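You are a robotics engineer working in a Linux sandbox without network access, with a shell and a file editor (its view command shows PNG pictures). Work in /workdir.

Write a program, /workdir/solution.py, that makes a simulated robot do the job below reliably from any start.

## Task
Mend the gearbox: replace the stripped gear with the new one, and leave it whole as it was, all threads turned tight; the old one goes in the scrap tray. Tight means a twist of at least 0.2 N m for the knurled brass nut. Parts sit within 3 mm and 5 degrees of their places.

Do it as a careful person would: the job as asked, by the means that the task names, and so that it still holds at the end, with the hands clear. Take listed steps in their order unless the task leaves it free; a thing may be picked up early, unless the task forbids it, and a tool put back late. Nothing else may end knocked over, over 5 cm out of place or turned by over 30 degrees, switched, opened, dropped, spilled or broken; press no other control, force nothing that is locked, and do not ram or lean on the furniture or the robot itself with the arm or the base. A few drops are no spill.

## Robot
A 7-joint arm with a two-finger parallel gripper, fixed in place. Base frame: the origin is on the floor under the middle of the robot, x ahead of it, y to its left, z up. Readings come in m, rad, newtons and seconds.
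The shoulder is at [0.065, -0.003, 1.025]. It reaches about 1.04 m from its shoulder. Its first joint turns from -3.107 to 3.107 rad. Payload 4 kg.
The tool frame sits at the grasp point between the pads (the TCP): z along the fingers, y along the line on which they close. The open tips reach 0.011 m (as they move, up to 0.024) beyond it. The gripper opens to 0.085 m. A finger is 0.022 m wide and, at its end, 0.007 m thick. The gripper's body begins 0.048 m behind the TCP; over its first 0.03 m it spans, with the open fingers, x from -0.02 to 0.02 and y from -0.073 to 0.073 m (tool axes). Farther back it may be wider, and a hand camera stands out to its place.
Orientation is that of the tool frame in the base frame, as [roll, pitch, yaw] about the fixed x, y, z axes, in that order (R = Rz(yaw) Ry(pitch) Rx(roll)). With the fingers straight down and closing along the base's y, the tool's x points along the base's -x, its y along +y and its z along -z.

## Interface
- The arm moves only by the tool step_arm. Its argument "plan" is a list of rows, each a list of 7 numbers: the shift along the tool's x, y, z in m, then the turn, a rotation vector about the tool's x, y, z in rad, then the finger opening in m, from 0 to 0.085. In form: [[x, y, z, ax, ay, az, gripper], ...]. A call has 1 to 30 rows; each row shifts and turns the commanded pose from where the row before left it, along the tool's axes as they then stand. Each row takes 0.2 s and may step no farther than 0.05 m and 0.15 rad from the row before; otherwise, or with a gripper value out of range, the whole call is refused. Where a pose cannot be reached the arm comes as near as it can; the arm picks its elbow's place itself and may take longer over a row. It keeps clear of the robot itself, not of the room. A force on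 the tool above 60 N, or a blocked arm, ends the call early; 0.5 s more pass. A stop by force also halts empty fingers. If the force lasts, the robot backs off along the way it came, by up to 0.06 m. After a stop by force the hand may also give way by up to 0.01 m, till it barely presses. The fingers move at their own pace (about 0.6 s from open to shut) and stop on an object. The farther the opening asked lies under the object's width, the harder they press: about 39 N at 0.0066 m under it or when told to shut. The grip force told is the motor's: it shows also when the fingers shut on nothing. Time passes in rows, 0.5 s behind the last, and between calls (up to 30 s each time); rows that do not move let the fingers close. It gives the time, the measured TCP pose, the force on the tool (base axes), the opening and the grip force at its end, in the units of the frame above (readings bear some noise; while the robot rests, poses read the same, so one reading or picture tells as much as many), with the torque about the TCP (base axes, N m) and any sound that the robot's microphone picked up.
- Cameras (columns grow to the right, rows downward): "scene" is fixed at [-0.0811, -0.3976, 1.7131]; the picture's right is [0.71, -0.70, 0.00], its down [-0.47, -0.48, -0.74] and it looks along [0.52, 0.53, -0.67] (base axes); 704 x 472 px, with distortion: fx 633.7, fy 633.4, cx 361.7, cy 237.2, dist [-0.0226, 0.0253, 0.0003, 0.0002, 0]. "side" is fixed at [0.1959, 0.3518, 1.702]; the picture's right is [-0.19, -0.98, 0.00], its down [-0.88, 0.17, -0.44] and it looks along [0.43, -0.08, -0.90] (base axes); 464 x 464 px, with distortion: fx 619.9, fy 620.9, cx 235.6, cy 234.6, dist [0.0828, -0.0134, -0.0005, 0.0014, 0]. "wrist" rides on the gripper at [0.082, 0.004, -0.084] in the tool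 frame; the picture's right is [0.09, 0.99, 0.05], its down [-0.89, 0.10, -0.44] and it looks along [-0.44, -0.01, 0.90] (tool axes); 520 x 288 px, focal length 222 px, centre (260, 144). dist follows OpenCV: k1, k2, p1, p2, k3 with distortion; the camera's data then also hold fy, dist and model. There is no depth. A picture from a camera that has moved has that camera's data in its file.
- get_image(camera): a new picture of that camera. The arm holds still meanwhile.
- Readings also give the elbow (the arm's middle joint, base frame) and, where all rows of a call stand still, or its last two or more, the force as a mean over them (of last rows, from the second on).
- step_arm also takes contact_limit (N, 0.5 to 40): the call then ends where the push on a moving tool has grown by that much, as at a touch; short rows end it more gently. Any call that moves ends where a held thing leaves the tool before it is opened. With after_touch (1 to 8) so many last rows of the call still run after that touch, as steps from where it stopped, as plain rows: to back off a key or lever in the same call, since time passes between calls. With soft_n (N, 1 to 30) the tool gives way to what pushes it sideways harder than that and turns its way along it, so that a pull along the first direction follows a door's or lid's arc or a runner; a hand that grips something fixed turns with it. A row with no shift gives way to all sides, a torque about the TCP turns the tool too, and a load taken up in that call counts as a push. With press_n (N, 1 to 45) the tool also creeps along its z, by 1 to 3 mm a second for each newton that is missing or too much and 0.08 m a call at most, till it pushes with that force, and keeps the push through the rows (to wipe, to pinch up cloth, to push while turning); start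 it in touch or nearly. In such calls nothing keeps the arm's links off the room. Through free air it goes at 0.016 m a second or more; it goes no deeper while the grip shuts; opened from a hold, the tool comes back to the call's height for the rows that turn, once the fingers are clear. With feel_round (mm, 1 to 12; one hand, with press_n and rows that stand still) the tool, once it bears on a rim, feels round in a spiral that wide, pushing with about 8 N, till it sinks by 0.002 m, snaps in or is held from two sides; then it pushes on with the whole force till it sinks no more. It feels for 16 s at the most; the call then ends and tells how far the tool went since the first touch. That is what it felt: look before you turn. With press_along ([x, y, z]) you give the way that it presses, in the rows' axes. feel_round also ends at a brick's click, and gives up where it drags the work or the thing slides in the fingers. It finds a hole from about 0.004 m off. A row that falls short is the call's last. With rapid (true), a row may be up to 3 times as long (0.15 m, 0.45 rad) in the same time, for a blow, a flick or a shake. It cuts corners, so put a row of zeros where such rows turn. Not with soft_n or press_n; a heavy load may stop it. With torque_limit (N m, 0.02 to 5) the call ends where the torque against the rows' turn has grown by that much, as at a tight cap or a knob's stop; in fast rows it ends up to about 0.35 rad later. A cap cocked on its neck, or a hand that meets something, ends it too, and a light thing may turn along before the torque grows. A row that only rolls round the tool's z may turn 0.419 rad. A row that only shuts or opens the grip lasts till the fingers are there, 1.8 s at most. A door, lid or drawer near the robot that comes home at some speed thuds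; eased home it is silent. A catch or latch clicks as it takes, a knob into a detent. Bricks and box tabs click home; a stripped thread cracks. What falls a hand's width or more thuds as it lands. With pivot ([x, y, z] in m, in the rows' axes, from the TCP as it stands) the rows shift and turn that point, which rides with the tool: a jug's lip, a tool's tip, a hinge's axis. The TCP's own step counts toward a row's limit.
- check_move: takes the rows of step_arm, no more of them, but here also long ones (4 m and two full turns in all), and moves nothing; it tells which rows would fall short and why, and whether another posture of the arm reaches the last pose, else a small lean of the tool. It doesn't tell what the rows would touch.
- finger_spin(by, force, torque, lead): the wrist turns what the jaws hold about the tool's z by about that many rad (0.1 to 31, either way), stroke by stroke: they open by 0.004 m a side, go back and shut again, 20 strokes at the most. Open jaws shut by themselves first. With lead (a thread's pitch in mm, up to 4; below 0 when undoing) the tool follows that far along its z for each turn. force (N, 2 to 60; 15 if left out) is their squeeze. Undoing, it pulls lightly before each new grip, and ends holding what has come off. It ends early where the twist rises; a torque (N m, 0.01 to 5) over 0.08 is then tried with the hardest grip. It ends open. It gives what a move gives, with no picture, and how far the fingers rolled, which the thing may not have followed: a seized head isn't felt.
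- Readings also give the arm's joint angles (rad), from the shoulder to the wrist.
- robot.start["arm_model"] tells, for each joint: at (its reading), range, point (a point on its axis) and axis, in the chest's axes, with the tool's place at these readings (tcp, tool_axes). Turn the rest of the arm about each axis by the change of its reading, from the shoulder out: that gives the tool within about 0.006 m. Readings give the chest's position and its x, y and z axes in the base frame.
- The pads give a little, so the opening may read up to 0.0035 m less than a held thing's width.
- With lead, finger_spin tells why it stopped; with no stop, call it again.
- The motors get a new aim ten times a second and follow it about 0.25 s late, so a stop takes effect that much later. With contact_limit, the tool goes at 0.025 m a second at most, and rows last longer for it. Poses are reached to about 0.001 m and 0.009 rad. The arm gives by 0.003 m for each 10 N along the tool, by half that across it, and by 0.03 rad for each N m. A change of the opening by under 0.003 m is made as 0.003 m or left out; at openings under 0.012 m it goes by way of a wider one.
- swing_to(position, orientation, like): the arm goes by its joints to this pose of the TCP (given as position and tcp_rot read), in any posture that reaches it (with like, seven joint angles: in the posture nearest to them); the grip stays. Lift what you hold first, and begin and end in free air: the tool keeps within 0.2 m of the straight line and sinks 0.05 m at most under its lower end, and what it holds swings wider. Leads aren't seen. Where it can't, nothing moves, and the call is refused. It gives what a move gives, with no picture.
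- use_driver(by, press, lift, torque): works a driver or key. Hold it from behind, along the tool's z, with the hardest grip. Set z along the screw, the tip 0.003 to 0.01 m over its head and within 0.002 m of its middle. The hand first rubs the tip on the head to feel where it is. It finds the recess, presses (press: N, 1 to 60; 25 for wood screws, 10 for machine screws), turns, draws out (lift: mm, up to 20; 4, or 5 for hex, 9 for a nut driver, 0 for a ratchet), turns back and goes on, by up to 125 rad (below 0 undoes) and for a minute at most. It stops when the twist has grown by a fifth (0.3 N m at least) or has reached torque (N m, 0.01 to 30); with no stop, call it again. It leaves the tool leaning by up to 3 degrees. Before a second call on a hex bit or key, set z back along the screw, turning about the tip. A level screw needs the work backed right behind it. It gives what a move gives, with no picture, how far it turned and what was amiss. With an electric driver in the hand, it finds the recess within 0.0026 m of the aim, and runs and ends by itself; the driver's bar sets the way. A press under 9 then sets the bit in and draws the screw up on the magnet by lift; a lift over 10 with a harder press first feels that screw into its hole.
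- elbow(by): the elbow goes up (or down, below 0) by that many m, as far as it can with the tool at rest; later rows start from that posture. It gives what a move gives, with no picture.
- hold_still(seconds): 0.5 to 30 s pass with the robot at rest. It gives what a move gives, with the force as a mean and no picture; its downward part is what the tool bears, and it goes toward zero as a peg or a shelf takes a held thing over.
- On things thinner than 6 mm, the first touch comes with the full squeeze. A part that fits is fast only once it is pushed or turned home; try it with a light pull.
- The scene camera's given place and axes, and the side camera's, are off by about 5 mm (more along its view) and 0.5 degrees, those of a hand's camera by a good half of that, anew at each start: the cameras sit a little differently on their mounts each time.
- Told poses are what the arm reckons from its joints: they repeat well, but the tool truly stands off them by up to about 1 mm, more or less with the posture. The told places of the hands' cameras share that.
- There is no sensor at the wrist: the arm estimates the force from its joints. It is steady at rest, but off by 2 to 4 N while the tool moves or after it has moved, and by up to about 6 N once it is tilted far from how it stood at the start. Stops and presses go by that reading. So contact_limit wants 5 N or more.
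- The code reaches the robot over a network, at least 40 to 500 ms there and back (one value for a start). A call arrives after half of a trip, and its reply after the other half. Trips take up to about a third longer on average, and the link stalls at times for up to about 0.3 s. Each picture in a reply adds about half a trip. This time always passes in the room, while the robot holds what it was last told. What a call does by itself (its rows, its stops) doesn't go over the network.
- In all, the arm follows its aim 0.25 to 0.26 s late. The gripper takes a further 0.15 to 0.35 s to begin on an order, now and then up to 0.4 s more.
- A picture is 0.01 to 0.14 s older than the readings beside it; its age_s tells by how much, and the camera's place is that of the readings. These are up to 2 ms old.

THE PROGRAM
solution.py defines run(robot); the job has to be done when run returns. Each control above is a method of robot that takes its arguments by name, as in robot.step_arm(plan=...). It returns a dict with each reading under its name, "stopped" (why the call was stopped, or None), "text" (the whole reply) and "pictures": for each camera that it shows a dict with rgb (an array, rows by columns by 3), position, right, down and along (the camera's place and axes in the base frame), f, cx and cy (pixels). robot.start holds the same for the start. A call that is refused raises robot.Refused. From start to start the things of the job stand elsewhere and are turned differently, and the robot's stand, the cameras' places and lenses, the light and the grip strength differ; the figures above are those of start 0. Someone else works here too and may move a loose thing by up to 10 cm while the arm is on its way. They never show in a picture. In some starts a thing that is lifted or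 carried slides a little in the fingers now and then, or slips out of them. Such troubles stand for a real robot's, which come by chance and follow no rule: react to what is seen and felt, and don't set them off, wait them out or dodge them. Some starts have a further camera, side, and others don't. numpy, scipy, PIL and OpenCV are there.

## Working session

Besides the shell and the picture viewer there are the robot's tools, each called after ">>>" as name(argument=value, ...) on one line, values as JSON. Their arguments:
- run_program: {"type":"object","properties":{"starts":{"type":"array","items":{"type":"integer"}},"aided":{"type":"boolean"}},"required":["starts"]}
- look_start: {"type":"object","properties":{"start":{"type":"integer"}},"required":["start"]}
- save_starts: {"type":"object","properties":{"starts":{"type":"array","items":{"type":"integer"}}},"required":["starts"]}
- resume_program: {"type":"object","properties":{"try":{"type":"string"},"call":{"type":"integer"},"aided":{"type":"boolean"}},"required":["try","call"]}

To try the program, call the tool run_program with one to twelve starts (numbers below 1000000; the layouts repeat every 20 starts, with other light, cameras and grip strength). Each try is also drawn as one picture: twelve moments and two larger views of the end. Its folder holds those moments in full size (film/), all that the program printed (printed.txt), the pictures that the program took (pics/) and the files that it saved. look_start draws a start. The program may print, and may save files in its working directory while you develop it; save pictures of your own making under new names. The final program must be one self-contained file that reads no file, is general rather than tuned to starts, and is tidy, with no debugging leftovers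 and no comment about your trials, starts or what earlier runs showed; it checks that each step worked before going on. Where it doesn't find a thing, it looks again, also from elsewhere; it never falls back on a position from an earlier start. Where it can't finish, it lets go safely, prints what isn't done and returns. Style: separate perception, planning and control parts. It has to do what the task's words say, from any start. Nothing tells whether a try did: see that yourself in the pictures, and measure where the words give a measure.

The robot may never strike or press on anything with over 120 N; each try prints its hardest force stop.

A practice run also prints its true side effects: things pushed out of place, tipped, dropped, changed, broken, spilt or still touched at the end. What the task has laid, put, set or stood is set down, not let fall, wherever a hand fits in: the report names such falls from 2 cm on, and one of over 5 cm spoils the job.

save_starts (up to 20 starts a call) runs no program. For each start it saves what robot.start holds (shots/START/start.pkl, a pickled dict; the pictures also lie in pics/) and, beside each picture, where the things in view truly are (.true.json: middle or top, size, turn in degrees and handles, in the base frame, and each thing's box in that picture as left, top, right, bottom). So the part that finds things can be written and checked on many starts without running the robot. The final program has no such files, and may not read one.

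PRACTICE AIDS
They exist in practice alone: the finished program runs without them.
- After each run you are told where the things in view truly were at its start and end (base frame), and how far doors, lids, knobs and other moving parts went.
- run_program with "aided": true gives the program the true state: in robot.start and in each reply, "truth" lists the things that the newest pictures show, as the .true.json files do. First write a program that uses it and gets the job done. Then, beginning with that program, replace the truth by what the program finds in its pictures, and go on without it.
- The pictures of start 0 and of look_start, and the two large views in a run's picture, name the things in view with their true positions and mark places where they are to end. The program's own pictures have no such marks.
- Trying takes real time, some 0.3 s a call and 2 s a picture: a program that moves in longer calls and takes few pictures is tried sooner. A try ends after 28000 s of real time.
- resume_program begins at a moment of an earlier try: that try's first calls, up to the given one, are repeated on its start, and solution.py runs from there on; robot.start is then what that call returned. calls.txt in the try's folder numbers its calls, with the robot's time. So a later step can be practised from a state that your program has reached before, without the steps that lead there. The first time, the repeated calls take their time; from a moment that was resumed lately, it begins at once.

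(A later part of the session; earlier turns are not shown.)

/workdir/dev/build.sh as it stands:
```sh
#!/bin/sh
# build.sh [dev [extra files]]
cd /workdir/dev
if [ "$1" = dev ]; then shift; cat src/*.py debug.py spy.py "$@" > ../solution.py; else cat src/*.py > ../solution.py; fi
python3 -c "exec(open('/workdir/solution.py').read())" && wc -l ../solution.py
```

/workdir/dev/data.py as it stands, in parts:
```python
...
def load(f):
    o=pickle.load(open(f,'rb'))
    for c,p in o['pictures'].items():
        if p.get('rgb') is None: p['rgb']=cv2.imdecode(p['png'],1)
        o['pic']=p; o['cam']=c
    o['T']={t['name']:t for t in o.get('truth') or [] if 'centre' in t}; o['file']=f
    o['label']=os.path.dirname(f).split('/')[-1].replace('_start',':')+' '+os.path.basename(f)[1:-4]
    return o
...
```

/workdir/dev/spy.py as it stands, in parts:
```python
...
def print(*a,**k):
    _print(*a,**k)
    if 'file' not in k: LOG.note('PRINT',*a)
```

```bash
cd /workdir && for r in 033_start214 033_start201 033_start205; do echo $r; grep -B1 -A1 finger_spin runs/$r/log.txt | sed "s/{'by[^}]*}//; s/('q'.*//" | cut -c1-230; done
```

```text
033_start214
67 108.2  feel_to<reach_for {'contact_limit': 6} [0.5998, 0.1002, 0.8207] [-3.14, 0.002, 1.498] F [1.7, -0.3, 0.2] M 0.01 w 0.0376 0.0   
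68 151.7 finger_spin _spin<unscrew  [0.5996, 0.1004, 0.8217] [-3.136, -0.005, 1.51] F [1.4, 1.6, -0.6] M 0.11 w 0.036 0.0 {'fingers rolled': -6.283, 'strokes': 4}  
69 153.4  _spin<unscrew  [0.5999, 0.1004, 0.8216] [-3.14, 0.002, 1.51] F [1.0, 0.9, -1.8] M -0.14 w 0.0389 0.0   
70 197.4 finger_spin _spin<unscrew  [0.5998, 0.1012, 0.8228] [3.142, -0.002, 1.51] F [2.3, 1.3, -1.4] M 0.0 w 0.036 0.1 {'fingers rolled': -6.283, 'strokes': 4}  
71 199.4  _spin<unscrew  [0.5998, 0.1012, 0.8228] [3.142, -0.002, 1.51] F [2.2, 1.4, -1.4] M 0.0 w 0.0389 0.1   
72 242.3 finger_spin _spin<unscrew  [0.5998, 0.1007, 0.8233] [-3.136, -0.005, 1.522] F [0.6, -0.2, -0.5] M 0.05 w 0.036 0.0 {'fingers rolled': -6.283, 'strokes': 4}  
73 243.8  _spin<unscrew  [0.5995, 0.1006, 0.8234] [-3.142, 0.002, 1.522] F [0.5, -0.5, -0.3] M -0.1 w 0.0389 0.1   
74 287.1 finger_spin _spin<unscrew  [0.5995, 0.1008, 0.8246] [-3.14, -0.007, 1.525] F [-0.3, 0.8, -1.6] M 0.09 w 0.036 0.0 {'fingers rolled': -6.283, 'strokes': 4}  
75 288.6  _spin<unscrew  [0.5995, 0.1009, 0.8247] [3.138, 0.0, 1.526] F [1.7, 1.7, -0.7] M 0.05 w 0.0389 0.1   
76 329.3 finger_spin _spin<unscrew  [0.5997, 0.1002, 0.8303] [3.138, -0.005, 1.534] F [0.1, 0.8, -1.9] M -0.19 w 0.0245 40.9 {'fingers rolled': -6.283, 'strokes': 4} it has come off its thread and is still held 
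77 331.0  feel_to<_unwind {'contact_limit': 25} [0.5989, 0.1001, 0.8402] [3.138, -0.005, 1.534] F [0.6, 0.4, -1.6] M -0.08 w 0.0245 40.3   
--
  # start_thread  True 0.0s
264 655.8 finger_spin _spin<tighten  [0.6004, 0.1004, 0.8294] [-3.14, 0.009, -3.016] F [0.5, -0.2, -0.8] M -0.02 w 0.036 0.1 {'fingers rolled': 6.283, 'strokes': 3}  
265 657.2  _spin<tighten  [0.5998, 0.1003, 0.8262] [3.14, -0.003, -3.016] F [2.4, 0.5, -0.5] M 0.02 w 0.0392 0.1   
266 689.3 finger_spin _spin<tighten  [0.5998, 0.1002, 0.8283] [-3.141, 0.0, -3.02] F [1.4, 0.2, -0.3] M -0.1 w 0.036 0.1 {'fingers rolled': 6.283, 'strokes': 3}  
267 690.8  _spin<tighten  [0.5994, 0.1001, 0.8254] [-3.141, 0.002, -3.02] F [0.3, -1.0, -0.9] M -0.25 w 0.0392 0.1   
268 722.6 finger_spin _spin<tighten  [0.5996, 0.1, 0.8274] [-3.139, 0.005, -3.026] F [0.2, 0.5, -1.0] M 0.07 w 0.036 0.0 {'fingers rolled': 6.283, 'strokes': 3}  
269 724.1  _spin<tighten  [0.6001, 0.0999, 0.8239] [3.138, 0.002, -3.026] F [1.1, 1.6, -1.6] M -0.05 w 0.0392 0.1   
270 756.0 finger_spin _spin<tighten  [0.5999, 0.1001, 0.8251] [3.14, 0.009, -3.024] F [0.9, 0.5, -0.3] M -0.18 w 0.0356 0.1 {'fingers rolled': 6.283, 'strokes': 3}  
271 757.6  _spin<tighten  [0.6001, 0.1001, 0.8238] [-3.14, 0.002, -3.025] F [-1.0, 1.1, -0.6] M -0.03 w 0.0389 0.1   
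272 789.0 finger_spin _spin<tighten  [0.6001, 0.0999, 0.8249] [-3.142, 0.004, -3.025] F [1.3, 0.0, -1.0] M -0.1 w 0.036 0.1 {'fingers rolled': 6.283, 'strokes': 3}  
273 790.5  _spin<tighten  [0.6003, 0.1001, 0.8231] [-3.142, 0.004, -3.025] F [0.6, 1.5, 1.0] M -0.25 w 0.0389 0.1   
274 821.8 finger_spin _spin<tighten  [0.6004, 0.0999, 0.8251] [3.14, 0.007, -3.027] F [1.7, 1.2, -0.8] M -0.03 w 0.036 0.0 {'fingers rolled': 6.283, 'strokes': 3}  
275 823.3  _spin<tighten  [0.5999, 0.1002, 0.8216] [-3.14, 0.0, -3.027] F [-0.5, -0.1, -0.4] M -0.02 w 0.0389 0.0   
276 858.7 finger_spin _spin<tighten  [0.6002, 0.1003, 0.8219] [-3.14, 0.005, -0.651] F [0.8, 0.4, -0.8] M -0.05 w 0.0356 0.1 {'fingers rolled': 3.526, 'strokes': 4} the twist at the wrist rose to the torque asked for 
277 861.3  feel_to<_unwind {'contact_limit': 25} [0.6001, 0.1003, 0.8471] [-3.138, 0.003, -0.651] F [1.6, 0.2, -2.0] M -0.01 w 0.0383 0.0   
033_start201
68 107.4  feel_to<reach_for {'contact_limit': 6} [0.6354, 0.2624, 0.8241] [-3.138, 0.002, 1.522] F [-1.1, 0.8, 2.4] M -0.01 w 0.0397 0.1   
69 149.1 finger_spin _spin<unscrew  [0.6353, 0.2626, 0.8259] [-3.138, 0.005, 1.524] F [-1.0, 0.6, -0.5] M -0.01 w 0.0383 0.1 {'fingers rolled': -6.283, 'strokes': 4}  
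70 150.0  _spin<unscrew  [0.6348, 0.2624, 0.825] [3.138, -0.002, 1.524] F [0.1, 1.2, 1.2] M 0.04 w 0.0383 0.0   
71 191.7 finger_spin _spin<unscrew  [0.6351, 0.2618, 0.8271] [3.138, -0.007, 1.522] F [-0.9, 1.5, 0.2] M -0.03 w 0.0383 0.0 {'fingers rolled': -6.283, 'strokes': 4}  
72 192.7  _spin<unscrew  [0.6351, 0.2623, 0.8255] [-3.138, 0.0, 1.522] F [-1.5, 1.9, 0.3] M -0.08 w 0.0383 0.1   
73 234.9 finger_spin _spin<unscrew  [0.6352, 0.2621, 0.8268] [3.14, 0.002, 1.522] F [-1.7, 2.7, 0.7] M -0.1 w 0.0383 0.1 {'fingers rolled': -6.283, 'strokes': 4}  
74 235.9  _spin<unscrew  [0.6352, 0.2621, 0.8268] [3.14, 0.002, 1.522] F [-2.0, 2.6, 0.7] M -0.1 w 0.0383 0.0   
75 277.8 finger_spin _spin<unscrew  [0.6353, 0.2626, 0.8275] [-3.138, 0.002, 1.52] F [-0.9, 1.4, 0.5] M -0.01 w 0.0383 0.0 {'fingers rolled': -6.283, 'strokes': 4}  
76 278.8  _spin<unscrew  [0.6352, 0.2628, 0.8286] [-3.138, 0.002, 1.52] F [-0.5, 1.4, 1.0] M -0.14 w 0.0383 0.0   
77 320.5 finger_spin _spin<unscrew  [0.6351, 0.2625, 0.8296] [-3.142, 0.002, 1.523] F [-1.3, 1.7, 0.1] M -0.17 w 0.0383 0.0 {'fingers rolled': -6.283, 'strokes': 4}  
78 321.5  _spin<unscrew  [0.6351, 0.2625, 0.8295] [-3.142, 0.002, 1.523] F [-1.1, 1.8, 0.2] M -0.17 w 0.0383 0.1   
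79 363.5 finger_spin _spin<unscrew  [0.6352, 0.2622, 0.8315] [-3.142, 0.005, 1.531] F [-1.1, 2.4, 0.1] M 0.0 w 0.0383 0.1 {'fingers rolled': -6.283, 'strokes': 4}  
80 364.5  _spin<unscrew  [0.6349, 0.2621, 0.8293] [-3.142, 0.005, 1.531] F [-0.6, 1.7, 1.4] M -0.09 w 0.0383 0.1   
81 390.2 finger_spin _spin<unscrew  [0.6349, 0.2627, 0.8355] [3.14, 0.005, -2.656] F [-0.8, 2.0, -0.3] M -0.05 w 0.0257 42.1 {'fingers rolled': -5.236, 'strokes': 3} it has come off its thread and is still held 
82 391.8  feel_to<_unwind {'contact_limit': 25} [0.6345, 0.2626, 0.8458] [3.14, 0.005, -2.656] F [-2.5, 1.2, 0.2] M -0.18 w 0.0257 41.4   
--
  # start_thread  True 0.0s
252 662.9 finger_spin _spin<tighten  [0.6353, 0.2626, 0.8302] [3.138, 0.005, 0.174] F [-2.5, 1.0, -0.4] M 0.01 w 0.0383 0.0 {'fingers rolled': 6.283, 'strokes': 4}  
253 663.9  _spin<tighten  [0.6353, 0.2625, 0.8292] [-3.14, -0.004, 0.175] F [-2.1, 1.7, 0.4] M -0.1 w 0.0383 0.1   
254 696.8 finger_spin _spin<tighten  [0.6354, 0.2625, 0.8281] [-3.133, 0.004, 0.168] F [-1.2, 1.5, 0.1] M -0.03 w 0.0383 0.0 {'fingers rolled': 6.283, 'strokes': 4}  
255 697.8  _spin<tighten  [0.6353, 0.2628, 0.8294] [-3.14, -0.002, 0.168] F [-0.8, 1.6, 0.7] M -0.15 w 0.0383 0.0   
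256 730.6 finger_spin _spin<tighten  [0.6359, 0.2628, 0.827] [-3.142, 0.002, 0.164] F [-1.8, 1.8, 1.5] M 0.01 w 0.0383 0.1 {'fingers rolled': 6.283, 'strokes': 4}  
257 731.6  _spin<tighten  [0.6358, 0.2627, 0.8282] [-3.142, 0.002, 0.164] F [-1.8, 1.7, 1.4] M 0.03 w 0.0383 0.1   
258 764.2 finger_spin _spin<tighten  [0.6353, 0.2625, 0.8274] [-3.138, 0.002, 0.158] F [-0.5, -0.1, 1.2] M -0.02 w 0.0383 0.2 {'fingers rolled': 6.283, 'strokes': 4}  
259 765.1  _spin<tighten  [0.6352, 0.2625, 0.8263] [-3.138, 0.002, 0.158] F [-0.7, 0.7, 0.7] M 0.03 w 0.0383 0.0   
260 797.6 finger_spin _spin<tighten  [0.6352, 0.2626, 0.8257] [-3.14, 0.007, 0.155] F [-0.8, 0.8, 0.3] M -0.06 w 0.0383 0.1 {'fingers rolled': 6.283, 'strokes': 4}  
261 798.6  _spin<tighten  [0.6352, 0.2626, 0.8259] [-3.134, -0.001, 0.155] F [-0.3, 1.0, 0.3] M -0.03 w 0.0383 0.1   
262 831.2 finger_spin _spin<tighten  [0.6351, 0.2626, 0.8248] [-3.138, 0.005, 0.143] F [-2.0, 1.1, 1.3] M 0.0 w 0.0383 0.1 {'fingers rolled': 6.283, 'strokes': 4}  
263 832.1  _spin<tighten  [0.6351, 0.2626, 0.8247] [-3.138, 0.005, 0.143] F [-1.9, 1.1, 1.4] M -0.01 w 0.0383 0.0   
264 848.5 finger_spin _spin<tighten  [0.6352, 0.2628, 0.8244] [-3.14, 0.003, -0.813] F [-1.7, 0.7, 0.4] M -0.05 w 0.0389 0.1 {'fingers rolled': 1.693, 'strokes': 3} the twist at the wrist rose to the torque asked for 
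265 851.2  feel_to<_unwind {'contact_limit': 25} [0.635, 0.2631, 0.8502] [-3.14, 0.003, -0.813] F [-2.1, 1.0, -0.6] M -0.12 w 0.0389 0.1   
033_start205
67 98.6  feel_to<reach_for {'contact_limit': 6} [0.6876, 0.1215, 0.8223] [-3.138, 0.002, 1.511] F [-1.0, 0.9, 2.2] M -0.09 w 0.0381 0.0   
68 148.2 finger_spin _spin<unscrew  [0.6876, 0.1222, 0.8238] [-3.136, 0.003, 1.496] F [-1.1, -1.5, 0.2] M -0.05 w 0.036 0.1 {'fingers rolled': -6.283, 'strokes': 5}  
69 149.6  _spin<unscrew  [0.6875, 0.1221, 0.8239] [3.141, -0.004, 1.496] F [-1.2, -1.8, 0.4] M 0.03 w 0.0387 0.1   
70 188.8 finger_spin _spin<unscrew  [0.6874, 0.1217, 0.8243] [3.141, -0.007, 1.496] F [0.3, -1.4, 1.3] M 0.05 w 0.036 0.0 {'fingers rolled': -6.283, 'strokes': 4}  
71 190.4  _spin<unscrew  [0.6874, 0.1218, 0.8242] [-3.135, 0.0, 1.496] F [0.1, -1.1, 2.3] M -0.13 w 0.0387 0.1   
72 229.7 finger_spin _spin<unscrew  [0.6874, 0.1219, 0.8247] [-3.14, 0.002, 1.497] F [-2.0, -1.2, 2.2] M -0.23 w 0.036 0.1 {'fingers rolled': -6.283, 'strokes': 4}  
73 231.1  _spin<unscrew  [0.6875, 0.1223, 0.8258] [-3.14, 0.002, 1.497] F [-1.9, -0.7, 1.7] M -0.28 w 0.0387 0.0   
74 269.9 finger_spin _spin<unscrew  [0.6874, 0.122, 0.8267] [-3.14, 0.0, 1.497] F [-1.5, -1.2, 0.5] M 0.03 w 0.036 0.1 {'fingers rolled': -6.283, 'strokes': 4}  
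75 271.3  _spin<unscrew  [0.6874, 0.122, 0.8267] [-3.14, 0.0, 1.497] F [-1.3, -1.3, 0.5] M 0.03 w 0.0387 0.1   
76 310.1 finger_spin _spin<unscrew  [0.6876, 0.1225, 0.8278] [3.141, 0.003, 1.497] F [-0.2, -0.5, 1.8] M 0.01 w 0.036 0.1 {'fingers rolled': -6.283, 'strokes': 4}  
77 311.5  _spin<unscrew  [0.6876, 0.1225, 0.8278] [3.141, 0.003, 1.497] F [-0.2, -0.5, 1.6] M 0.01 w 0.0387 0.0   
78 333.4 finger_spin _spin<unscrew  [0.6871, 0.1225, 0.8329] [-3.138, 0.002, -3.044] F [-0.7, -1.6, -0.3] M -0.05 w 0.0243 40.4 {'fingers rolled': -4.887, 'strokes': 3} it has come off its thread and is still held 
79 334.9  feel_to<_unwind {'contact_limit': 25} [0.6874, 0.1217, 0.8429] [-3.14, 0.003, -3.044] F [0.4, -2.6, -1.0] M -0.11 w 0.0243 41.0   
--
  # start_thread  True 0.0s
273 634.1 finger_spin _spin<tighten  [0.6871, 0.1223, 0.8273] [-3.136, -0.002, -2.998] F [0.6, -0.6, 0.3] M -0.15 w 0.036 0.1 {'fingers rolled': 6.283, 'strokes': 3}  
274 635.4  _spin<tighten  [0.6878, 0.1225, 0.8265] [3.14, -0.002, -2.997] F [0.5, -0.2, 0.3] M -0.07 w 0.0387 0.1   
275 667.5 finger_spin _spin<tighten  [0.6876, 0.1225, 0.827] [-3.14, 0.002, -2.999] F [-0.3, -1.5, 1.0] M -0.19 w 0.036 0.0 {'fingers rolled': 6.283, 'strokes': 3}  
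276 668.9  _spin<tighten  [0.6874, 0.1223, 0.8259] [-3.14, 0.002, -2.999] F [-0.1, -1.8, 1.3] M -0.31 w 0.0387 0.0   
277 701.0 finger_spin _spin<tighten  [0.6876, 0.1221, 0.8258] [-3.138, 0.004, -3.0] F [0.2, -0.2, 1.3] M 0.19 w 0.036 0.1 {'fingers rolled': 6.283, 'strokes': 3}  
278 702.5  _spin<tighten  [0.688, 0.1226, 0.8245] [3.14, -0.002, -3.0] F [-0.1, -1.2, 1.1] M 0.0 w 0.0387 0.1   
279 744.6 finger_spin _spin<tighten  [0.6882, 0.122, 0.8239] [-3.137, 0.007, 0.138] F [-0.9, -0.5, 1.5] M -0.16 w 0.036 0.0 {'fingers rolled': 6.283, 'strokes': 4}  
280 746.0  _spin<tighten  [0.6881, 0.122, 0.824] [-3.141, 0.0, 0.138] F [0.0, -0.6, 1.1] M -0.06 w 0.0387 0.1   
281 778.6 finger_spin _spin<tighten  [0.6874, 0.1222, 0.8234] [-3.14, 0.002, 0.136] F [-0.3, 1.1, 0.7] M -0.04 w 0.036 0.0 {'fingers rolled': 6.283, 'strokes': 4}  
282 780.0  _spin<tighten  [0.6874, 0.1222, 0.8234] [-3.14, 0.002, 0.136] F [-0.2, 1.1, 0.7] M -0.03 w 0.0387 0.1   
283 795.4 finger_spin _spin<tighten  [0.6875, 0.1222, 0.8227] [-3.138, 0.006, -1.553] F [-0.2, -1.3, 1.1] M -0.04 w 0.0363 0.0 {'fingers rolled': 1.204, 'strokes': 3} the twist at the wrist rose to the torque asked for 
284 797.9  feel_to<_unwind {'contact_limit': 25} [0.6872, 0.122, 0.8476] [-3.138, 0.004, -1.553] F [-0.4, -0.3, -0.6] M -0.11 w 0.0363 0.1   
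```

```bash
cd /workdir && ls dev dev/old* 2>/dev/null | head -100; ls runs/033_start201 | grep -v pkl; ls runs | head -30
```

```text
dev:
aided.py
arm0.py
build.sh
cal.pkl
data.py
debug.py
drops.py
ed.py
lg.sh
lib0.py
mont.py
pz.py
show.py
solution_025.py
solution_028.py
spy.py
src
src.py
src_015
src_020
src_023
src_025
src_028
t1.py
t_all.py
t_box.py
t_box2.py
t_cal.py
t_cal2.py
t_col.py
t_dims.py
t_empty.py
t_find.py
t_find2.py
t_first.py
t_map.py
t_mask.py
t_one.py
t_park.py
t_patch.py
t_plan.py
t_rect.py
t_seat.py
t_spin.py
t_teeth.py
t_tray.py
t_tumble.py
t_wall.py
t_zoom.py
x_drift.py
x_drop.py
x_peek.py
x_unroll.py
calls.txt
film
film.png
log.txt
pics
printed.txt
solution.py
002_start0
003_start0
004_start0
005_start0
006_start0
007_start0
008_start0
009_start0
010_start4
010_start5
010_start6
011_start1
011_start2
011_start3
012_start20
012_start27
012_start28
012_start29
012_start4
012_start5
012_start6
012_start7
012_start8
012_start9
013_start1
013_start6
013_start9
014_start1
015_start0
015_start1
```

```bash
cd /workdir && grep -l "torque" runs/00[2-9]_start0/solution.py; for r in 005 006 007 008 009; do echo == $r; tail -12 runs/${r}_start0/printed.txt | cut -c1-220; done; tail -25 runs/033_start201/calls.txt | cut -c1-120 | head -5; grep -n finger_spin runs/033_start201/calls.txt | tail -2 | cut -c1-200
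```

```text
runs/007_start0/solution.py
runs/009_start0/solution.py
== 005
>> 218.7 [0.4449, 0.2219, 0.789] [-3.14, 0.002, 1.608] F [0.4, 0.6, -1.4] Mz -0.08 w 0.0194 38.6 q [ 0.48  0.67 -0.05  1.85  0.05  0.62  1.04] {"joints allow a turn about the tool's z of": [5.236, -2.967]} 
>> 221.2 [0.4451, 0.2225, 0.7765] [-3.14, 0.002, 1.608] F [-0.7, 1.3, 1.0] Mz -0.08 w 0.0194 38.4 q [ 0.49  0.7  -0.05  1.85  0.06  0.59  1.03] {"joints allow a turn about the tool's z of": [5.236, -2.967], 'stopped in r
   T {'name': 'stripped gear', 'centre': [0.445, 0.223, 0.753], 'size': [0.049, 0.049, 0.02], 'yaw': -88.0, 'tilt': 0, 'foot_top_z': [0.742, 0.763]}
>> 222.8 [0.4451, 0.2225, 0.7765] [-3.14, 0.002, 1.608] F [-0.8, 1.5, 0.6] Mz -0.07 w 0.0353 0.0 q [ 0.49  0.7  -0.05  1.85  0.06  0.59  1.03] {'mean force': [-0.67, 1.38, 0.5], "joints allow a turn about the tool's z of
>> 224.2 [0.4445, 0.2211, 0.8605] [3.14, -0.004, 1.598] F [1.0, 3.1, -1.1] Mz 0.03 w 0.0353 0.0 q [ 0.47  0.54 -0.07  1.79  0.05  0.81  1.03] {"joints allow a turn about the tool's z of": [5.061, -2.967]} 
>> 226.3 [0.5541, 0.2335, 0.8386] [3.141, -0.002, 1.609] F [0.4, 0.4, -0.5] Mz 0.04 w 0.0851 0.1 q [ 0.39  0.76 -0.08  1.43  0.06  0.95  1.12] {"joints allow a turn about the tool's z of": [4.887, -2.618]} 
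>> 227.6 [0.5548, 0.3031, 0.8405] [-3.138, 0.005, 1.608] F [1.9, -0.4, -2.4] Mz -0.02 w 0.0851 0.0 q [ 0.52  0.83 -0.05  1.27  0.04  1.05  1.03] {"joints allow a turn about the tool's z of": [4.712, -2.618]} 
>> 230.8 [0.5243, 0.3029, 0.8294] [3.138, -0.002, -3.141] F [1.2, 0.9, -2.7] Mz -0.2 w 0.0851 0.0 q [ 0.34  0.84 -0.44  1.39  0.38  1.    2.29] {"joints allow a turn about the tool's z of": [6.283, -1.222]} 
>> 233.9 [0.4776, 0.1074, 0.8596] [3.135, -0.002, 1.599] F [0.6, 2.1, -1.5] Mz 0.05 w 0.0851 0.0 q [ 0.19  0.52 -0.08  1.84  0.06  0.78  1.3 ] {"joints allow a turn about the tool's z of": [5.411, -2.793]} 
>> 235.5 [0.4779, 0.0467, 0.8002] [-3.138, 0.0, 1.611] F [-2.1, 0.8, 2.1] Mz -0.08 w 0.0851 0.0 q [ 0.06  0.62 -0.06  1.92  0.06  0.61  1.45] {"joints allow a turn about the tool's z of": [5.585, -2.618]} 
>> 236.8 [0.4775, 0.1066, 0.7998] [-3.14, 0.005, 1.609] F [1.2, -0.9, 0.2] Mz -0.02 w 0.0851 0.1 q [ 0.22  0.63 -0.05  1.88  0.06  0.63  1.31] {"joints allow a turn about the tool's z of": [5.411, -2.793]} 
{'output gear': {'name': 'output gear', 'centre': [0.556, 0.26, 0.78], 'size': [0.042, 0.042, 0.02], 'yaw': -88.0, 'tilt': 0, 'foot_top_z': [0.77, 0.79]}, 'new gear': {'name': 'new gear', 'centre': [0.478, 0.107, 0.748],
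== 006
>> 271.9 [0.5561, 0.3029, 0.826] [3.14, 0.002, 1.605] F [-1.2, 1.1, -1.4] Mz -0.09 w 0.0186 38.0 {} stopped in row 4: FORCE'
   T new gear [0.556, 0.303, 0.802] 79.0 0 [0.791, 0.812]
   T output gear [0.556, 0.26, 0.78] -88.0 0 [0.77, 0.79]
>> 274.8 [0.5561, 0.3032, 0.826] [3.138, -0.001, 1.513] F [0.5, 0.7, 4.7] Mz -0.09 w 0.0186 38.7 {} 
   T new gear [0.556, 0.303, 0.802] 73.0 0 [0.791, 0.812]
   T output gear [0.556, 0.26, 0.78] -88.0 0 [0.77, 0.79]
>> 277.8 [0.556, 0.3031, 0.826] [3.138, -0.002, 1.413] F [-0.2, 0.5, 4.5] Mz 0.01 w 0.0186 39.0 {} 
   T new gear [0.556, 0.303, 0.802] 67.0 0 [0.791, 0.812]
   T output gear [0.556, 0.26, 0.78] -88.0 0 [0.77, 0.79]
>> 280.7 [0.556, 0.3035, 0.826] [3.138, -0.004, 1.309] F [0.7, 0.1, 5.8] Mz -0.01 w 0.0186 38.9 {} 
   T new gear [0.556, 0.304, 0.802] 61.0 0 [0.791, 0.812]
   T output gear [0.556, 0.26, 0.78] -88.0 0 [0.77, 0.79]
== 007
wrist_force: [-0.6, 1.7, 0.2]
mean force: [-0.71, 1.79, 0.73]
moment: [-0.29, -0.49, 0.06]
gripper_width: 0.0
grip_force: 31.1
joint angles: [0.6, 0.834, 0.103, 1.274, -0.091, 1.04, -0.105]
elbow: [0.3211, 0.1718, 1.3069]
chest position: [-0.0, -0.0001, 1.0248]
chest axes: [[1.0, 0.0, 0.0], [0.0, 1.0, 0.0], [0.0, 0.0, 1.0]]
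fingers rolled: 4.363
strokes: 2
stopped: the grip shut on nothing
== 008
OFF 0.0
>> 383.0 [0.5537, 0.3034, 0.833] [3.137, 0.0, 3.047] F [0.7, 0.2, 1.0] Mz 0.07 w 0.0243 20.8 {} stopped in row 15: FORCE'
   T [0.554, 0.303, 0.814] -137.0 0 [0.807, 0.821]
>> 385.2 [0.5537, 0.3035, 0.833] [3.137, 0.002, 2.997] F [3.6, 1.3, 4.2] Mz 0.01 w 0.0243 20.9 {'out of reach, approached as far as the arm can': 'row 6 (row 6: joint 7 at its end (1 is at the shoulder); short by 0.0 m a
   T [0.554, 0.303, 0.814] -140.0 0 [0.806, 0.821]
>> 386.5 [0.5537, 0.3035, 0.833] [3.137, 0.002, 2.997] F [3.5, 1.5, 3.9] Mz 0.01 w 0.0243 21.4 {'out of reach, approached as far as the arm can': 'row 1 (row 1: joint 7 at its end (1 is at the shoulder); short by 0.0 m a
   T [0.554, 0.303, 0.814] -140.0 0 [0.806, 0.821]
[1.126, 1.401, 1.724, 1.325, -1.447, 1.758, -3.063]
>> 390.1 [0.5537, 0.3035, 0.833] [3.138, 0.002, 2.997] F [2.4, 0.4, 1.3] Mz -0.02 w 0.0243 21.0 {} stopped in row 12: FORCE'
   T [0.554, 0.303, 0.814] -140.0 0 [0.807, 0.821]
>> 396.4 [0.5545, 0.3028, 0.8326] [3.137, 0.0, 1.92] F [3.9, 0.3, -1.4] Mz -0.12 w 0.0247 23.0 {} 
   T [0.554, 0.303, 0.814] -134.0 0 [0.807, 0.821]
== 009
chest axes: [[1.0, 0.0, 0.0], [0.0, 1.0, 0.0], [0.0, 0.0, 1.0]]
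fingers rolled: 2.496
strokes: 3
stopped: the twist at the wrist rose to the torque asked for
>> 514.3 [0.5542, 0.3042, 0.8293] [-3.138, -0.007, -1.414] F [1.4, -1.6, 1.0] Mz -0.13 w 0.0243 38.8 {} 
>> 516.2 [0.5542, 0.3042, 0.8293] [-3.138, -0.009, -1.424] F [2.9, -1.5, 0.2] Mz 0.15 w 0.0243 38.3 {} 
>> 518.1 [0.5542, 0.3043, 0.8293] [-3.14, -0.007, -1.441] F [1.1, -0.9, -0.6] Mz 0.24 w 0.0243 38.9 {} 
>> 520.0 [0.5542, 0.3043, 0.8293] [-3.14, -0.007, -1.459] F [2.2, -0.5, -0.5] Mz 0.21 w 0.0243 38.8 {} 
>> 521.9 [0.5543, 0.3044, 0.8293] [-3.14, -0.007, -1.48] F [0.9, 0.4, -1.0] Mz 0.38 w 0.0243 38.9 {} 
>> 523.7 [0.5543, 0.3044, 0.8293] [3.141, -0.007, -1.499] F [-0.1, 0.2, 0.3] Mz 0.49 w 0.0243 39.2 {} 
>> 525.6 [0.5543, 0.3044, 0.8293] [3.141, -0.007, -1.519] F [1.8, -0.1, -0.5] Mz 0.28 w 0.0247 38.6 {} 
   T [0.554, 0.303, 0.808] -98.0 0 [0.801, 0.816] [0.759, 0.862, 0.401, 1.293, -0.34, 1.054, -1.834]
273 863.2 s swing_to
274 865.0 s step_arm
275 866.2 s swing_to
276 867.9 s step_arm
277 868.1 s get_image
262:262 831.2 s finger_spin
264:264 848.5 s finger_spin
```

```bash
cd /workdir && cat > solution.py <<'EOF'
import numpy as np
def run(robot):
    def show(tag):
        ms=[robot.hold_still(seconds=0.5) for _ in range(3)]
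        o=robot.get_image(camera='wrist')
        t=[t['yaw'] for t in o['truth'] if t['name']=='knurled brass nut']
        print(tag,'yaw %.1f'%np.degrees(ms[-1]['tcp_rot'][2]),'M',[m['moment'][2] for m in ms],'nut',t,ms[-1]['grip_force'])
    show('open')
    for a in (0.02,0.02,0.02,-0.02,-0.02,-0.02):
        robot.step_arm(plan=[[0,0,0,0,0,a,0.038]]); show('free %.2f'%a)
    robot.step_arm(plan=[[0,0,0,0,0,0,0.015]]); show('grip')
    for k in range(12):
        robot.step_arm(plan=[[0,0,0,0,0,0.012,0.015]]); show('turn')
EOF
```

```text
(no output)
```

>>> resume_program(try="033_start201", call=264, aided=true)

```text
start 201: the program ran to its end; ended at 954 s after 99 calls; force stops 0; side effects: gd nut is still touched; picture: runs/034_start201/film.png
truly, at the start (base frame, m): output gear middle [0.633, 0.218, 0.777], turned -93.0 degrees; new gear middle [0.629, 0.127, 0.744], turned -61.0 degrees; bearing bridge middle [0.636, 0.27, 0.793], turned -93.0 degrees; knurled brass nut middle [0.635, 0.262, 0.806], turned -93.0 degrees; stripped gear middle [0.635, 0.262, 0.777], turned -93.0 degrees; scrap tray top [0.616, -0.01, 0.738], turned -98.0 degrees
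truly, at the end (base frame, m): output gear middle [0.633, 0.218, 0.777], turned -93.0 degrees; new gear middle [0.636, 0.263, 0.777], turned -63.0 degrees; bearing bridge middle [0.636, 0.27, 0.793], turned -93.0 degrees; knurled brass nut middle [0.635, 0.262, 0.806], turned -96.0 degrees; stripped gear middle [0.616, -0.01, 0.748], turned -93.0 degrees; scrap tray top [0.616, -0.01, 0.738], turned -98.0 degrees; leaflet middle [0.843, 0.339, 0.87], turned -92.0 degrees; scrap tray middle [0.616, -0.01, 0.745], turned -98.0 degrees; square pillar middle [0.707, -0.097, 0.801], turned -116.0 degrees; pillar stand middle [0.707, -0.097, 0.744], turned -116.0 degrees; knurled nut middle [0.5, -0.105, 0.741], turned -63.0 degrees; red lamp middle [0.589, -0.148, 0.746], turned -103.0 degrees
open yaw -46.6 M [-0.05, -0.05, -0.05] nut [-91.0] 0.0
free 0.02 yaw -47.6 M [0.03, 0.03, 0.03] nut [-91.0] 0.1
free 0.02 yaw -49.0 M [0.0, 0.0, 0.0] nut [-91.0] 0.1
free 0.02 yaw -49.9 M [0.02, 0.02, 0.02] nut [-91.0] 0.1
free -0.02 yaw -48.9 M [-0.08, -0.08, -0.08] nut [-91.0] 0.0
free -0.02 yaw -47.9 M [-0.05, -0.04, -0.05] nut [-91.0] 0.0
free -0.02 yaw -46.6 M [-0.02, -0.02, -0.01] nut [-91.0] 0.1
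grip yaw -46.6 M [-0.03, -0.08, 0.0] nut [-91.0] 37.6
turn yaw -47.1 M [0.08, 0.08, 0.02] nut [-91.0] 37.8
turn yaw -47.9 M [0.1, 0.07, 0.07] nut [-92.0] 37.7
turn yaw -48.4 M [0.15, 0.09, 0.1] nut [-92.0] 38.3
turn yaw -49.3 M [0.11, 0.14, 0.09] nut [-92.0] 37.8
turn yaw -50.1 M [0.19, 0.11, 0.12] nut [-93.0] 37.9
turn yaw -50.5 M [0.22, 0.1, 0.17] nut [-93.0] 37.8
turn yaw -51.3 M [0.12, 0.08, 0.09] nut [-93.0] 37.4
turn yaw -52.1 M [0.11, 0.08, 0.1] nut [-94.0] 38.2
turn yaw -52.5 M [0.08, 0.08, 0.06] nut [-94.0] 37.7
turn yaw -53.2 M [0.1, 0.09, 0.04] nut [-95.0] 38.3
turn yaw -54.0 M [0.11, 0.07, 0.12] nut [-95.0] 37.6
turn yaw -54.7 M [0.14, 0.06, 0.07] nut [-96.0] 38.2
```

```bash
cd /workdir && cat > solution.py <<'EOF'
import numpy as np
def run(robot):
    def step(a,g,pic):
        o=robot.step_arm(plan=[[0,0,0,0,0,a,g]])
        ms=[o['moment'][2]]+[robot.hold_still(seconds=0.5)['moment'][2] for _ in range(2*pic)]
        t=[t['yaw'] for t in robot.get_image(camera='wrist')['truth'] if t['name']=='knurled brass nut'] if pic else None
        snd=[l for l in o['text'].splitlines() if 'sound' in l or 'crack' in l]
        return 'yaw %.1f'%np.degrees(o['tcp_rot'][2]),round(float(np.mean(ms)),3),t,snd or ''
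    N=22
    free=[step(0.03,0.038,0) for k in range(N)]
    back=[step(-0.03,0.038,0) for k in range(N)]
    free2=[step(0.03,0.038,0) for k in range(N)]
    robot.step_arm(plan=[[0,0,0,0,0,-0.03,0.038]]*N)
    print('grip',step(0,0.015,1))
    for k in range(N):
        print(step(0.03,0.015,1),'free',free[k][:2],free2[k][1],'back',back[N-2-k][:2])
    print('open',step(0,0.038,1))
EOF
```

```text
(no output)
```

>>> resume_program(try="033_start201", call=264, aided=true)

```text
start 201: the program ran to its end; ended at 1017 s after 163 calls; force stops 0; side effects: the hand isn't clear of gd bridge; picture: runs/035_start201/film.png
truly, at the start (base frame, m): output gear middle [0.633, 0.218, 0.777], turned -93.0 degrees; new gear middle [0.629, 0.127, 0.744], turned -61.0 degrees; bearing bridge middle [0.636, 0.27, 0.793], turned -93.0 degrees; knurled brass nut middle [0.635, 0.262, 0.806], turned -93.0 degrees; stripped gear middle [0.635, 0.262, 0.777], turned -93.0 degrees; scrap tray top [0.616, -0.01, 0.738], turned -98.0 degrees
truly, at the end (base frame, m): output gear middle [0.633, 0.218, 0.777], turned -93.0 degrees; new gear middle [0.636, 0.263, 0.777], turned -63.0 degrees; bearing bridge middle [0.636, 0.27, 0.793], turned -93.0 degrees; knurled brass nut middle [0.635, 0.262, 0.806], turned -97.0 degrees; stripped gear middle [0.616, -0.01, 0.748], turned -93.0 degrees; scrap tray top [0.616, -0.01, 0.738], turned -98.0 degrees; leaflet middle [0.843, 0.339, 0.87], turned -92.0 degrees; scrap tray middle [0.616, -0.01, 0.745], turned -98.0 degrees; square pillar middle [0.707, -0.097, 0.801], turned -116.0 degrees; pillar stand middle [0.707, -0.097, 0.744], turned -116.0 degrees; knurled nut middle [0.5, -0.105, 0.741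], turned -63.0 degrees; red lamp middle [0.589, -0.148, 0.746], turned -103.0 degrees
grip ('yaw -46.5', 0.05, [-91.0], '')
('yaw -47.7', 0.203, [-91.0], '') free ('yaw -48.3', 0.0) -0.06 back ('yaw -48.4', -0.07)
('yaw -49.2', 0.257, [-92.0], '') free ('yaw -50.2', -0.06) 0.03 back ('yaw -50.2', 0.05)
('yaw -51.3', 0.083, [-93.0], '') free ('yaw -51.6', -0.04) 0.0 back ('yaw -51.9', 0.07)
('yaw -52.7', 0.22, [-93.0], '') free ('yaw -53.4', -0.08) -0.08 back ('yaw -53.6', 0.04)
('yaw -54.6', 0.24, [-94.0], '') free ('yaw -55.2', -0.08) 0.02 back ('yaw -55.3', 0.02)
('yaw -56.0', 0.21, [-94.0], '') free ('yaw -56.9', 0.09) -0.04 back ('yaw -56.8', -0.11)
('yaw -58.0', 0.263, [-95.0], '') free ('yaw -58.6', -0.02) -0.06 back ('yaw -58.7', 0.0)
('yaw -59.8', 0.253, [-95.0], '') free ('yaw -60.3', -0.01) -0.08 back ('yaw -60.6', -0.01)
('yaw -61.4', 0.15, [-96.0], '') free ('yaw -62.2', -0.04) 0.0 back ('yaw -62.0', 0.02)
('yaw -63.3', 0.173, [-96.0], '') free ('yaw -63.7', -0.07) -0.02 back ('yaw -63.9', 0.06)
('yaw -65.1', 0.203, [-96.0], '') free ('yaw -65.4', -0.11) 0.06 back ('yaw -65.6', -0.07)
('yaw -66.7', 0.117, [-97.0], '') free ('yaw -67.2', 0.02) 0.02 back ('yaw -67.5', -0.01)
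('yaw -68.3', 0.19, [-97.0], '') free ('yaw -68.7', -0.06) 0.0 back ('yaw -69.0', 0.0)
('yaw -70.2', 0.13, [-97.0], '') free ('yaw -70.4', -0.01) 0.03 back ('yaw -70.8', -0.01)
('yaw -72.1', 0.067, [-97.0], '') free ('yaw -72.3', 0.06) -0.03 back ('yaw -72.7', -0.03)
('yaw -73.9', 0.1, [-97.0], '') free ('yaw -74.2', 0.03) -0.07 back ('yaw -74.2', -0.03)
('yaw -75.7', 0.013, [-97.0], '') free ('yaw -75.7', 0.0) -0.01 back ('yaw -76.0', 0.0)
('yaw -77.4', -0.063, [-97.0], '') free ('yaw -77.5', -0.05) -0.07 back ('yaw -77.7', -0.1)
('yaw -79.1', 0.043, [-97.0], '') free ('yaw -79.4', -0.05) -0.05 back ('yaw -79.3', -0.06)
('yaw -80.7', 0.033, [-97.0], '') free ('yaw -81.0', 0.01) -0.01 back ('yaw -81.0', -0.02)
('yaw -82.1', 0.14, [-97.0], '') free ('yaw -82.7', -0.1) -0.05 back ('yaw -82.9', -0.07)
('yaw -83.8', 0.19, [-97.0], '') free ('yaw -84.4', -0.07) -0.07 back ('yaw -46.9', -0.03)
open ('yaw -84.3', 0.04, [-97.0], '')
```

```bash
cd /workdir && cat > solution.py <<'EOF'
import numpy as np, pickle
def run(robot):
    def nut(o):
        t=[t['yaw'] for t in o.get('truth') or [] if t['name']=='knurled brass nut']
        return t[0] if t else np.nan
    out=[]
    def step(a,n=1,g=0.012):
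        o=robot.step_arm(plan=[[0,0,0,0,0,a,g]]*n)
        out.append((a,o['time_s'],np.degrees(o['tcp_rot'][2]),o['moment'][2],nut(o),o['gripper_width']))
    print(nut(robot.get_image(camera='wrist')))
    step(0)
    for rep in range(4):
        for k in range(30): step(-0.07)
        print(nut(robot.get_image(camera='wrist')),out[-1])
        for k in range(34): step(0.07)
        print(nut(robot.get_image(camera='wrist')),out[-1])
    step(0,g=0.038)
    for k in range(30): step(-0.07,g=0.038)
    for k in range(30): step(0.07,g=0.038)
    pickle.dump(out,open('sweep.pkl','wb'))
EOF
```

```text
(no output)
```

>>> resume_program(try="033_start201", call=264, aided=true)

```text
start 201: the program ran to its end; ended at 1170 s after 327 calls; force stops 0; side effects: the hand isn't clear of gd bridge; picture: runs/036_start201/film.png
truly, at the start (base frame, m): output gear middle [0.633, 0.218, 0.777], turned -93.0 degrees; new gear middle [0.629, 0.127, 0.744], turned -61.0 degrees; bearing bridge middle [0.636, 0.27, 0.793], turned -93.0 degrees; knurled brass nut middle [0.635, 0.262, 0.806], turned -93.0 degrees; stripped gear middle [0.635, 0.262, 0.777], turned -93.0 degrees; scrap tray top [0.616, -0.01, 0.738], turned -98.0 degrees
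truly, at the end (base frame, m): output gear middle [0.633, 0.218, 0.777], turned -93.0 degrees; new gear middle [0.636, 0.263, 0.777], turned -63.0 degrees; bearing bridge middle [0.636, 0.27, 0.793], turned -93.0 degrees; knurled brass nut middle [0.635, 0.262, 0.806], turned -96.0 degrees; stripped gear middle [0.616, -0.01, 0.748], turned -93.0 degrees; scrap tray top [0.616, -0.01, 0.738], turned -98.0 degrees; leaflet middle [0.843, 0.339, 0.87], turned -92.0 degrees; scrap tray middle [0.616, -0.01, 0.745], turned -98.0 degrees; square pillar middle [0.707, -0.097, 0.801], turned -116.0 degrees; pillar stand middle [0.707, -0.097, 0.744], turned -116.0 degrees; knurled nut middle [0.5, -0.105, 0.741], turned -63.0 degrees; red lamp middle [0.589, -0.148, 0.746], turned -103.0 degrees
-91.0
27.0 (-0.07, 880.1, np.float64(73.28130199723229), -0.04, 27.0, 0.0251)
-94.0 (0.07, 914.4, np.float64(-61.994033433155074), 0.16, -94.0, 0.0257)
10.0 (-0.07, 944.6, np.float64(57.41037107210849), -0.05, 10.0, 0.0251)
-95.0 (0.07, 979.3, np.float64(-78.38062637389662), 0.29, -95.0, 0.0251)
25.0 (-0.07, 1009.4, np.float64(41.596735926497765), -0.08, 25.0, 0.0251)
-96.0 (0.07, 1043.7, np.float64(-94.19426151950734), 0.23, -96.0, 0.0257)
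8.0 (-0.07, 1073.7, np.float64(25.267438765269304), 0.09, 8.0, 0.0251)
-96.0 (0.07, 1107.7, np.float64(-110.29437556268347), 0.14, -96.0, 0.0251)
```

```bash
cd /workdir && cat > dev/t_sweep.py <<'EOF'
import pickle,sys,numpy as np
o=np.array(pickle.load(open('/workdir/runs/%s/sweep.pkl'%sys.argv[1],'rb')))
g=o[o[:,5]<0.03]; f=o[o[:,5]>0.03]
print('free fwd %.3f sd %.3f back %.3f'%(f[f[:,0]>0,3].mean(),f[f[:,0]>0,3].std(),f[f[:,0]<0,3].mean()))
for s in(1,-1):
    h=g[g[:,0]*s>0]
    n=len(h)//4
    for k in range(n):
        print(s,' | '.join('%6.1f %4.0f %5.2f'%(r[2],r[4],r[3]) for r in h[k::n]))
EOF
python3 dev/t_sweep.py 036_start201
```

```text
free fwd -0.015 sd 0.057 back -0.029
1   69.8   23  0.06 |   53.6    6  0.00 |   37.7   21 -0.06 |   21.7    5 -0.02
1   65.8   19  0.05 |   49.7    3 -0.02 |   33.6   17 -0.07 |   17.6    1 -0.05
1   61.8   15 -0.02 |   45.8   -1  0.04 |   29.8   13  0.00 |   13.6   -3 -0.01
1   57.5   11 -0.06 |   41.7   -5  0.06 |   25.6    9  0.05 |    9.6   -7 -0.01
1   53.7    7 -0.07 |   37.8   -9  0.08 |   21.7    5  0.06 |    5.7  -11  0.01
1   49.8    3 -0.08 |   33.7  -13  0.12 |   17.4    1 -0.05 |    1.3  -15  0.06
1   45.9   -1  0.01 |   29.7  -17 -0.07 |   13.5   -3 -0.09 |   -2.3  -19 -0.06
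1   41.8   -5 -0.05 |   25.4  -22  0.03 |    9.4   -7 -0.05 |   -6.4  -23 -0.11
1   37.7   -9  0.01 |   21.5  -26  0.11 |    5.5  -11  0.01 |  -10.6  -27 -0.08
1   33.7  -13  0.03 |   17.6  -29 -0.09 |    1.5  -15  0.07 |  -14.5  -31  0.00
1   29.7  -17  0.00 |   13.7  -33 -0.07 |   -2.7  -19 -0.09 |  -18.5  -35 -0.08
1   25.6  -21 -0.01 |    9.6  -38 -0.10 |   -6.3  -23 -0.05 |  -22.6  -39 -0.05
1   21.5  -25 -0.07 |    5.5  -42  0.04 |  -10.5  -27  0.04 |  -26.6  -43  0.02
1   17.5  -29  0.04 |    1.5  -46  0.12 |  -14.4  -31 -0.07 |  -30.6  -47 -0.06
1   13.6  -33  0.01 |   -2.4  -49 -0.04 |  -18.6  -35  0.04 |  -34.6  -51 -0.06
1    9.6  -37  0.10 |   -6.7  -54  0.06 |  -22.7  -39 -0.05 |  -38.7  -55 -0.06
1    5.4  -41 -0.08 |  -10.6  -58 -0.05 |  -26.5  -43 -0.16 |  -42.7  -59 -0.05
1    1.4  -45 -0.06 |  -14.5  -62 -0.02 |  -30.4  -47  0.00 |  -46.7  -63  0.02
1   -2.6  -49  0.01 |  -18.7  -66 -0.03 |  -34.6  -51 -0.05 |  -50.6  -67 -0.04
1   -6.6  -53 -0.04 |  -22.6  -70 -0.03 |  -38.5  -55 -0.04 |  -54.4  -71  0.00
1  -10.6  -57 -0.02 |  -26.3  -73  0.01 |  -42.8  -59  0.06 |  -58.6  -75  0.06
1  -14.5  -61  0.01 |  -30.3  -77  0.03 |  -46.7  -63 -0.03 |  -62.1  -78  0.26
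1  -18.4  -65  0.01 |  -34.3  -80  0.05 |  -50.5  -67  0.02 |  -66.1  -82  0.21
1  -22.7  -69 -0.08 |  -38.1  -83  0.27 |  -54.6  -71  0.03 |  -70.3  -85  0.28
1  -26.5  -73  0.05 |  -41.9  -86  0.35 |  -58.4  -75  0.01 |  -74.0  -88  0.28
1  -30.5  -77  0.16 |  -45.9  -89  0.30 |  -62.3  -78  0.19 |  -78.0  -90  0.33
1  -34.0  -80  0.14 |  -49.8  -91  0.42 |  -66.2  -82  0.15 |  -82.0  -93  0.44
1  -38.0  -83  0.33 |  -53.9  -94  0.41 |  -70.2  -85  0.31 |  -85.9  -95  0.45
1  -41.9  -86  0.26 |  -57.9  -94  0.34 |  -74.0  -88  0.37 |  -90.0  -95  0.34
1  -45.9  -89  0.35 |  -62.0  -95  0.37 |  -78.0  -90  0.33 |  -94.1  -96  0.40
1  -49.8  -91  0.48 |  -66.0  -95  0.23 |  -82.0  -93  0.35 |  -98.3  -96  0.28
1  -54.0  -94  0.39 |  -70.5  -95  0.18 |  -86.1  -95  0.49 | -102.3  -96  0.12
1  -57.9  -94  0.39 |  -74.3  -95  0.12 |  -90.0  -96  0.28 | -106.8  -96  0.06
1  -62.0  -94  0.16 |  -78.4  -95  0.29 |  -94.2  -96  0.23 | -110.3  -96  0.14
-1  -43.3  -90 -0.36 |  -59.3  -94 -0.24 |  -75.6  -93 -0.43 |  -91.0  -96 -0.16
-1  -38.9  -86 -0.17 |  -55.0  -94 -0.11 |  -71.1  -89 -0.41 |  -87.0  -96 -0.12
-1  -35.0  -82 -0.15 |  -50.9  -94 -0.14 |  -67.3  -85 -0.10 |  -83.0  -95 -0.19
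-1  -31.0  -78 -0.04 |  -47.2  -94 -0.34 |  -63.0  -81 -0.23 |  -79.4  -95 -0.30
-1  -26.9  -74  0.03 |  -43.3  -90 -0.30 |  -58.9  -77 -0.07 |  -75.6  -93 -0.34
-1  -22.8  -70  0.00 |  -39.3  -87 -0.31 |  -54.6  -72 -0.03 |  -71.3  -89 -0.34
-1  -18.7  -65 -0.01 |  -35.2  -83 -0.16 |  -50.8  -69  0.07 |  -67.4  -85 -0.26
-1  -14.6  -61 -0.07 |  -30.8  -78 -0.08 |  -46.6  -64 -0.02 |  -62.9  -80 -0.15
-1  -10.6  -57 -0.06 |  -27.0  -74 -0.11 |  -42.6  -60  0.00 |  -59.2  -77 -0.16
-1   -6.8  -53  0.01 |  -22.9  -70 -0.07 |  -38.7  -56 -0.06 |  -54.7  -72 -0.07
-1   -2.6  -49  0.02 |  -18.9  -66  0.00 |  -34.5  -52 -0.08 |  -50.9  -68 -0.08
-1    1.2  -45 -0.02 |  -14.7  -62 -0.01 |  -30.5  -48 -0.04 |  -46.5  -64 -0.04
-1    5.4  -41  0.08 |  -10.6  -58 -0.05 |  -26.8  -44  0.05 |  -42.8  -60 -0.08
-1    9.3  -37  0.00 |   -6.7  -54  0.03 |  -22.7  -40  0.01 |  -38.8  -56 -0.03
-1   13.5  -33 -0.03 |   -2.7  -50  0.01 |  -18.8  -36 -0.06 |  -34.6  -52 -0.09
-1   17.4  -29 -0.06 |    1.3  -46 -0.05 |  -14.7  -32  0.00 |  -30.6  -48 -0.08
-1   21.3  -25  0.04 |    5.5  -42  0.06 |  -10.5  -28 -0.02 |  -26.5  -44 -0.05
-1   25.5  -21  0.02 |    9.4  -38  0.00 |   -6.7  -24  0.02 |  -22.5  -40 -0.03
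-1   29.5  -17 -0.07 |   13.5  -34 -0.06 |   -2.7  -20  0.00 |  -18.6  -36 -0.06
-1   33.4  -13 -0.10 |   17.6  -30 -0.10 |    1.5  -16 -0.05 |  -14.8  -32  0.10
-1   37.7   -9 -0.12 |   21.4  -26 -0.05 |    5.3  -12  0.01 |  -10.7  -28  0.03
-1   41.5   -5  0.02 |   25.6  -22 -0.05 |    9.3   -8  0.09 |   -6.7  -24 -0.01
-1   45.4   -1 -0.12 |   29.5  -18 -0.06 |   13.2   -4 -0.06 |   -2.7  -20  0.04
-1   49.4    3 -0.10 |   33.4  -14 -0.05 |   17.5    0  0.12 |    1.4  -16 -0.01
-1   53.7    7 -0.07 |   37.7  -10 -0.05 |   21.3    4 -0.02 |    5.4  -12  0.02
-1   57.5   11 -0.09 |   41.5   -6  0.02 |   25.5    8  0.04 |    9.4   -8 -0.08
-1   61.4   15 -0.03 |   45.5   -2 -0.01 |   29.4   12 -0.04 |   13.4   -4 -0.01
-1   65.4   19 -0.01 |   49.6    2 -0.01 |   33.5   16 -0.03 |   17.6    1 -0.06
-1   69.5   23 -0.01 |   53.6    6  0.02 |   37.4   20  0.04 |   21.6    5 -0.09
-1   73.3   27 -0.04 |   57.4   10 -0.05 |   41.6   25 -0.08 |   25.3    8  0.09
```

```bash
cd /workdir && cat runs/029_start219/printed.txt; ls runs/029_start219 runs/029_start219/film; dev/build.sh; awk 'length>110' solution.py; python3 -m pyflakes solution.py 2>&1 | head
```

```text
Trying again: the brass nut has slid in the fingers.
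Done: the gearbox is mended and the stripped gear lies in the tray.
runs/029_start219:
calls.txt
film
film.png
pics
printed.txt
solution.py

runs/029_start219/film:
00_0s.png
01_22s.png
02_42s.png
03_67s.png
04_86s.png
05_114s.png
06_278s.png
07_412s.png
08_484s.png
09_597s.png
10_757s.png
11_934s.png
1870 ../solution.py
python3.13: No module named pyflakes
```

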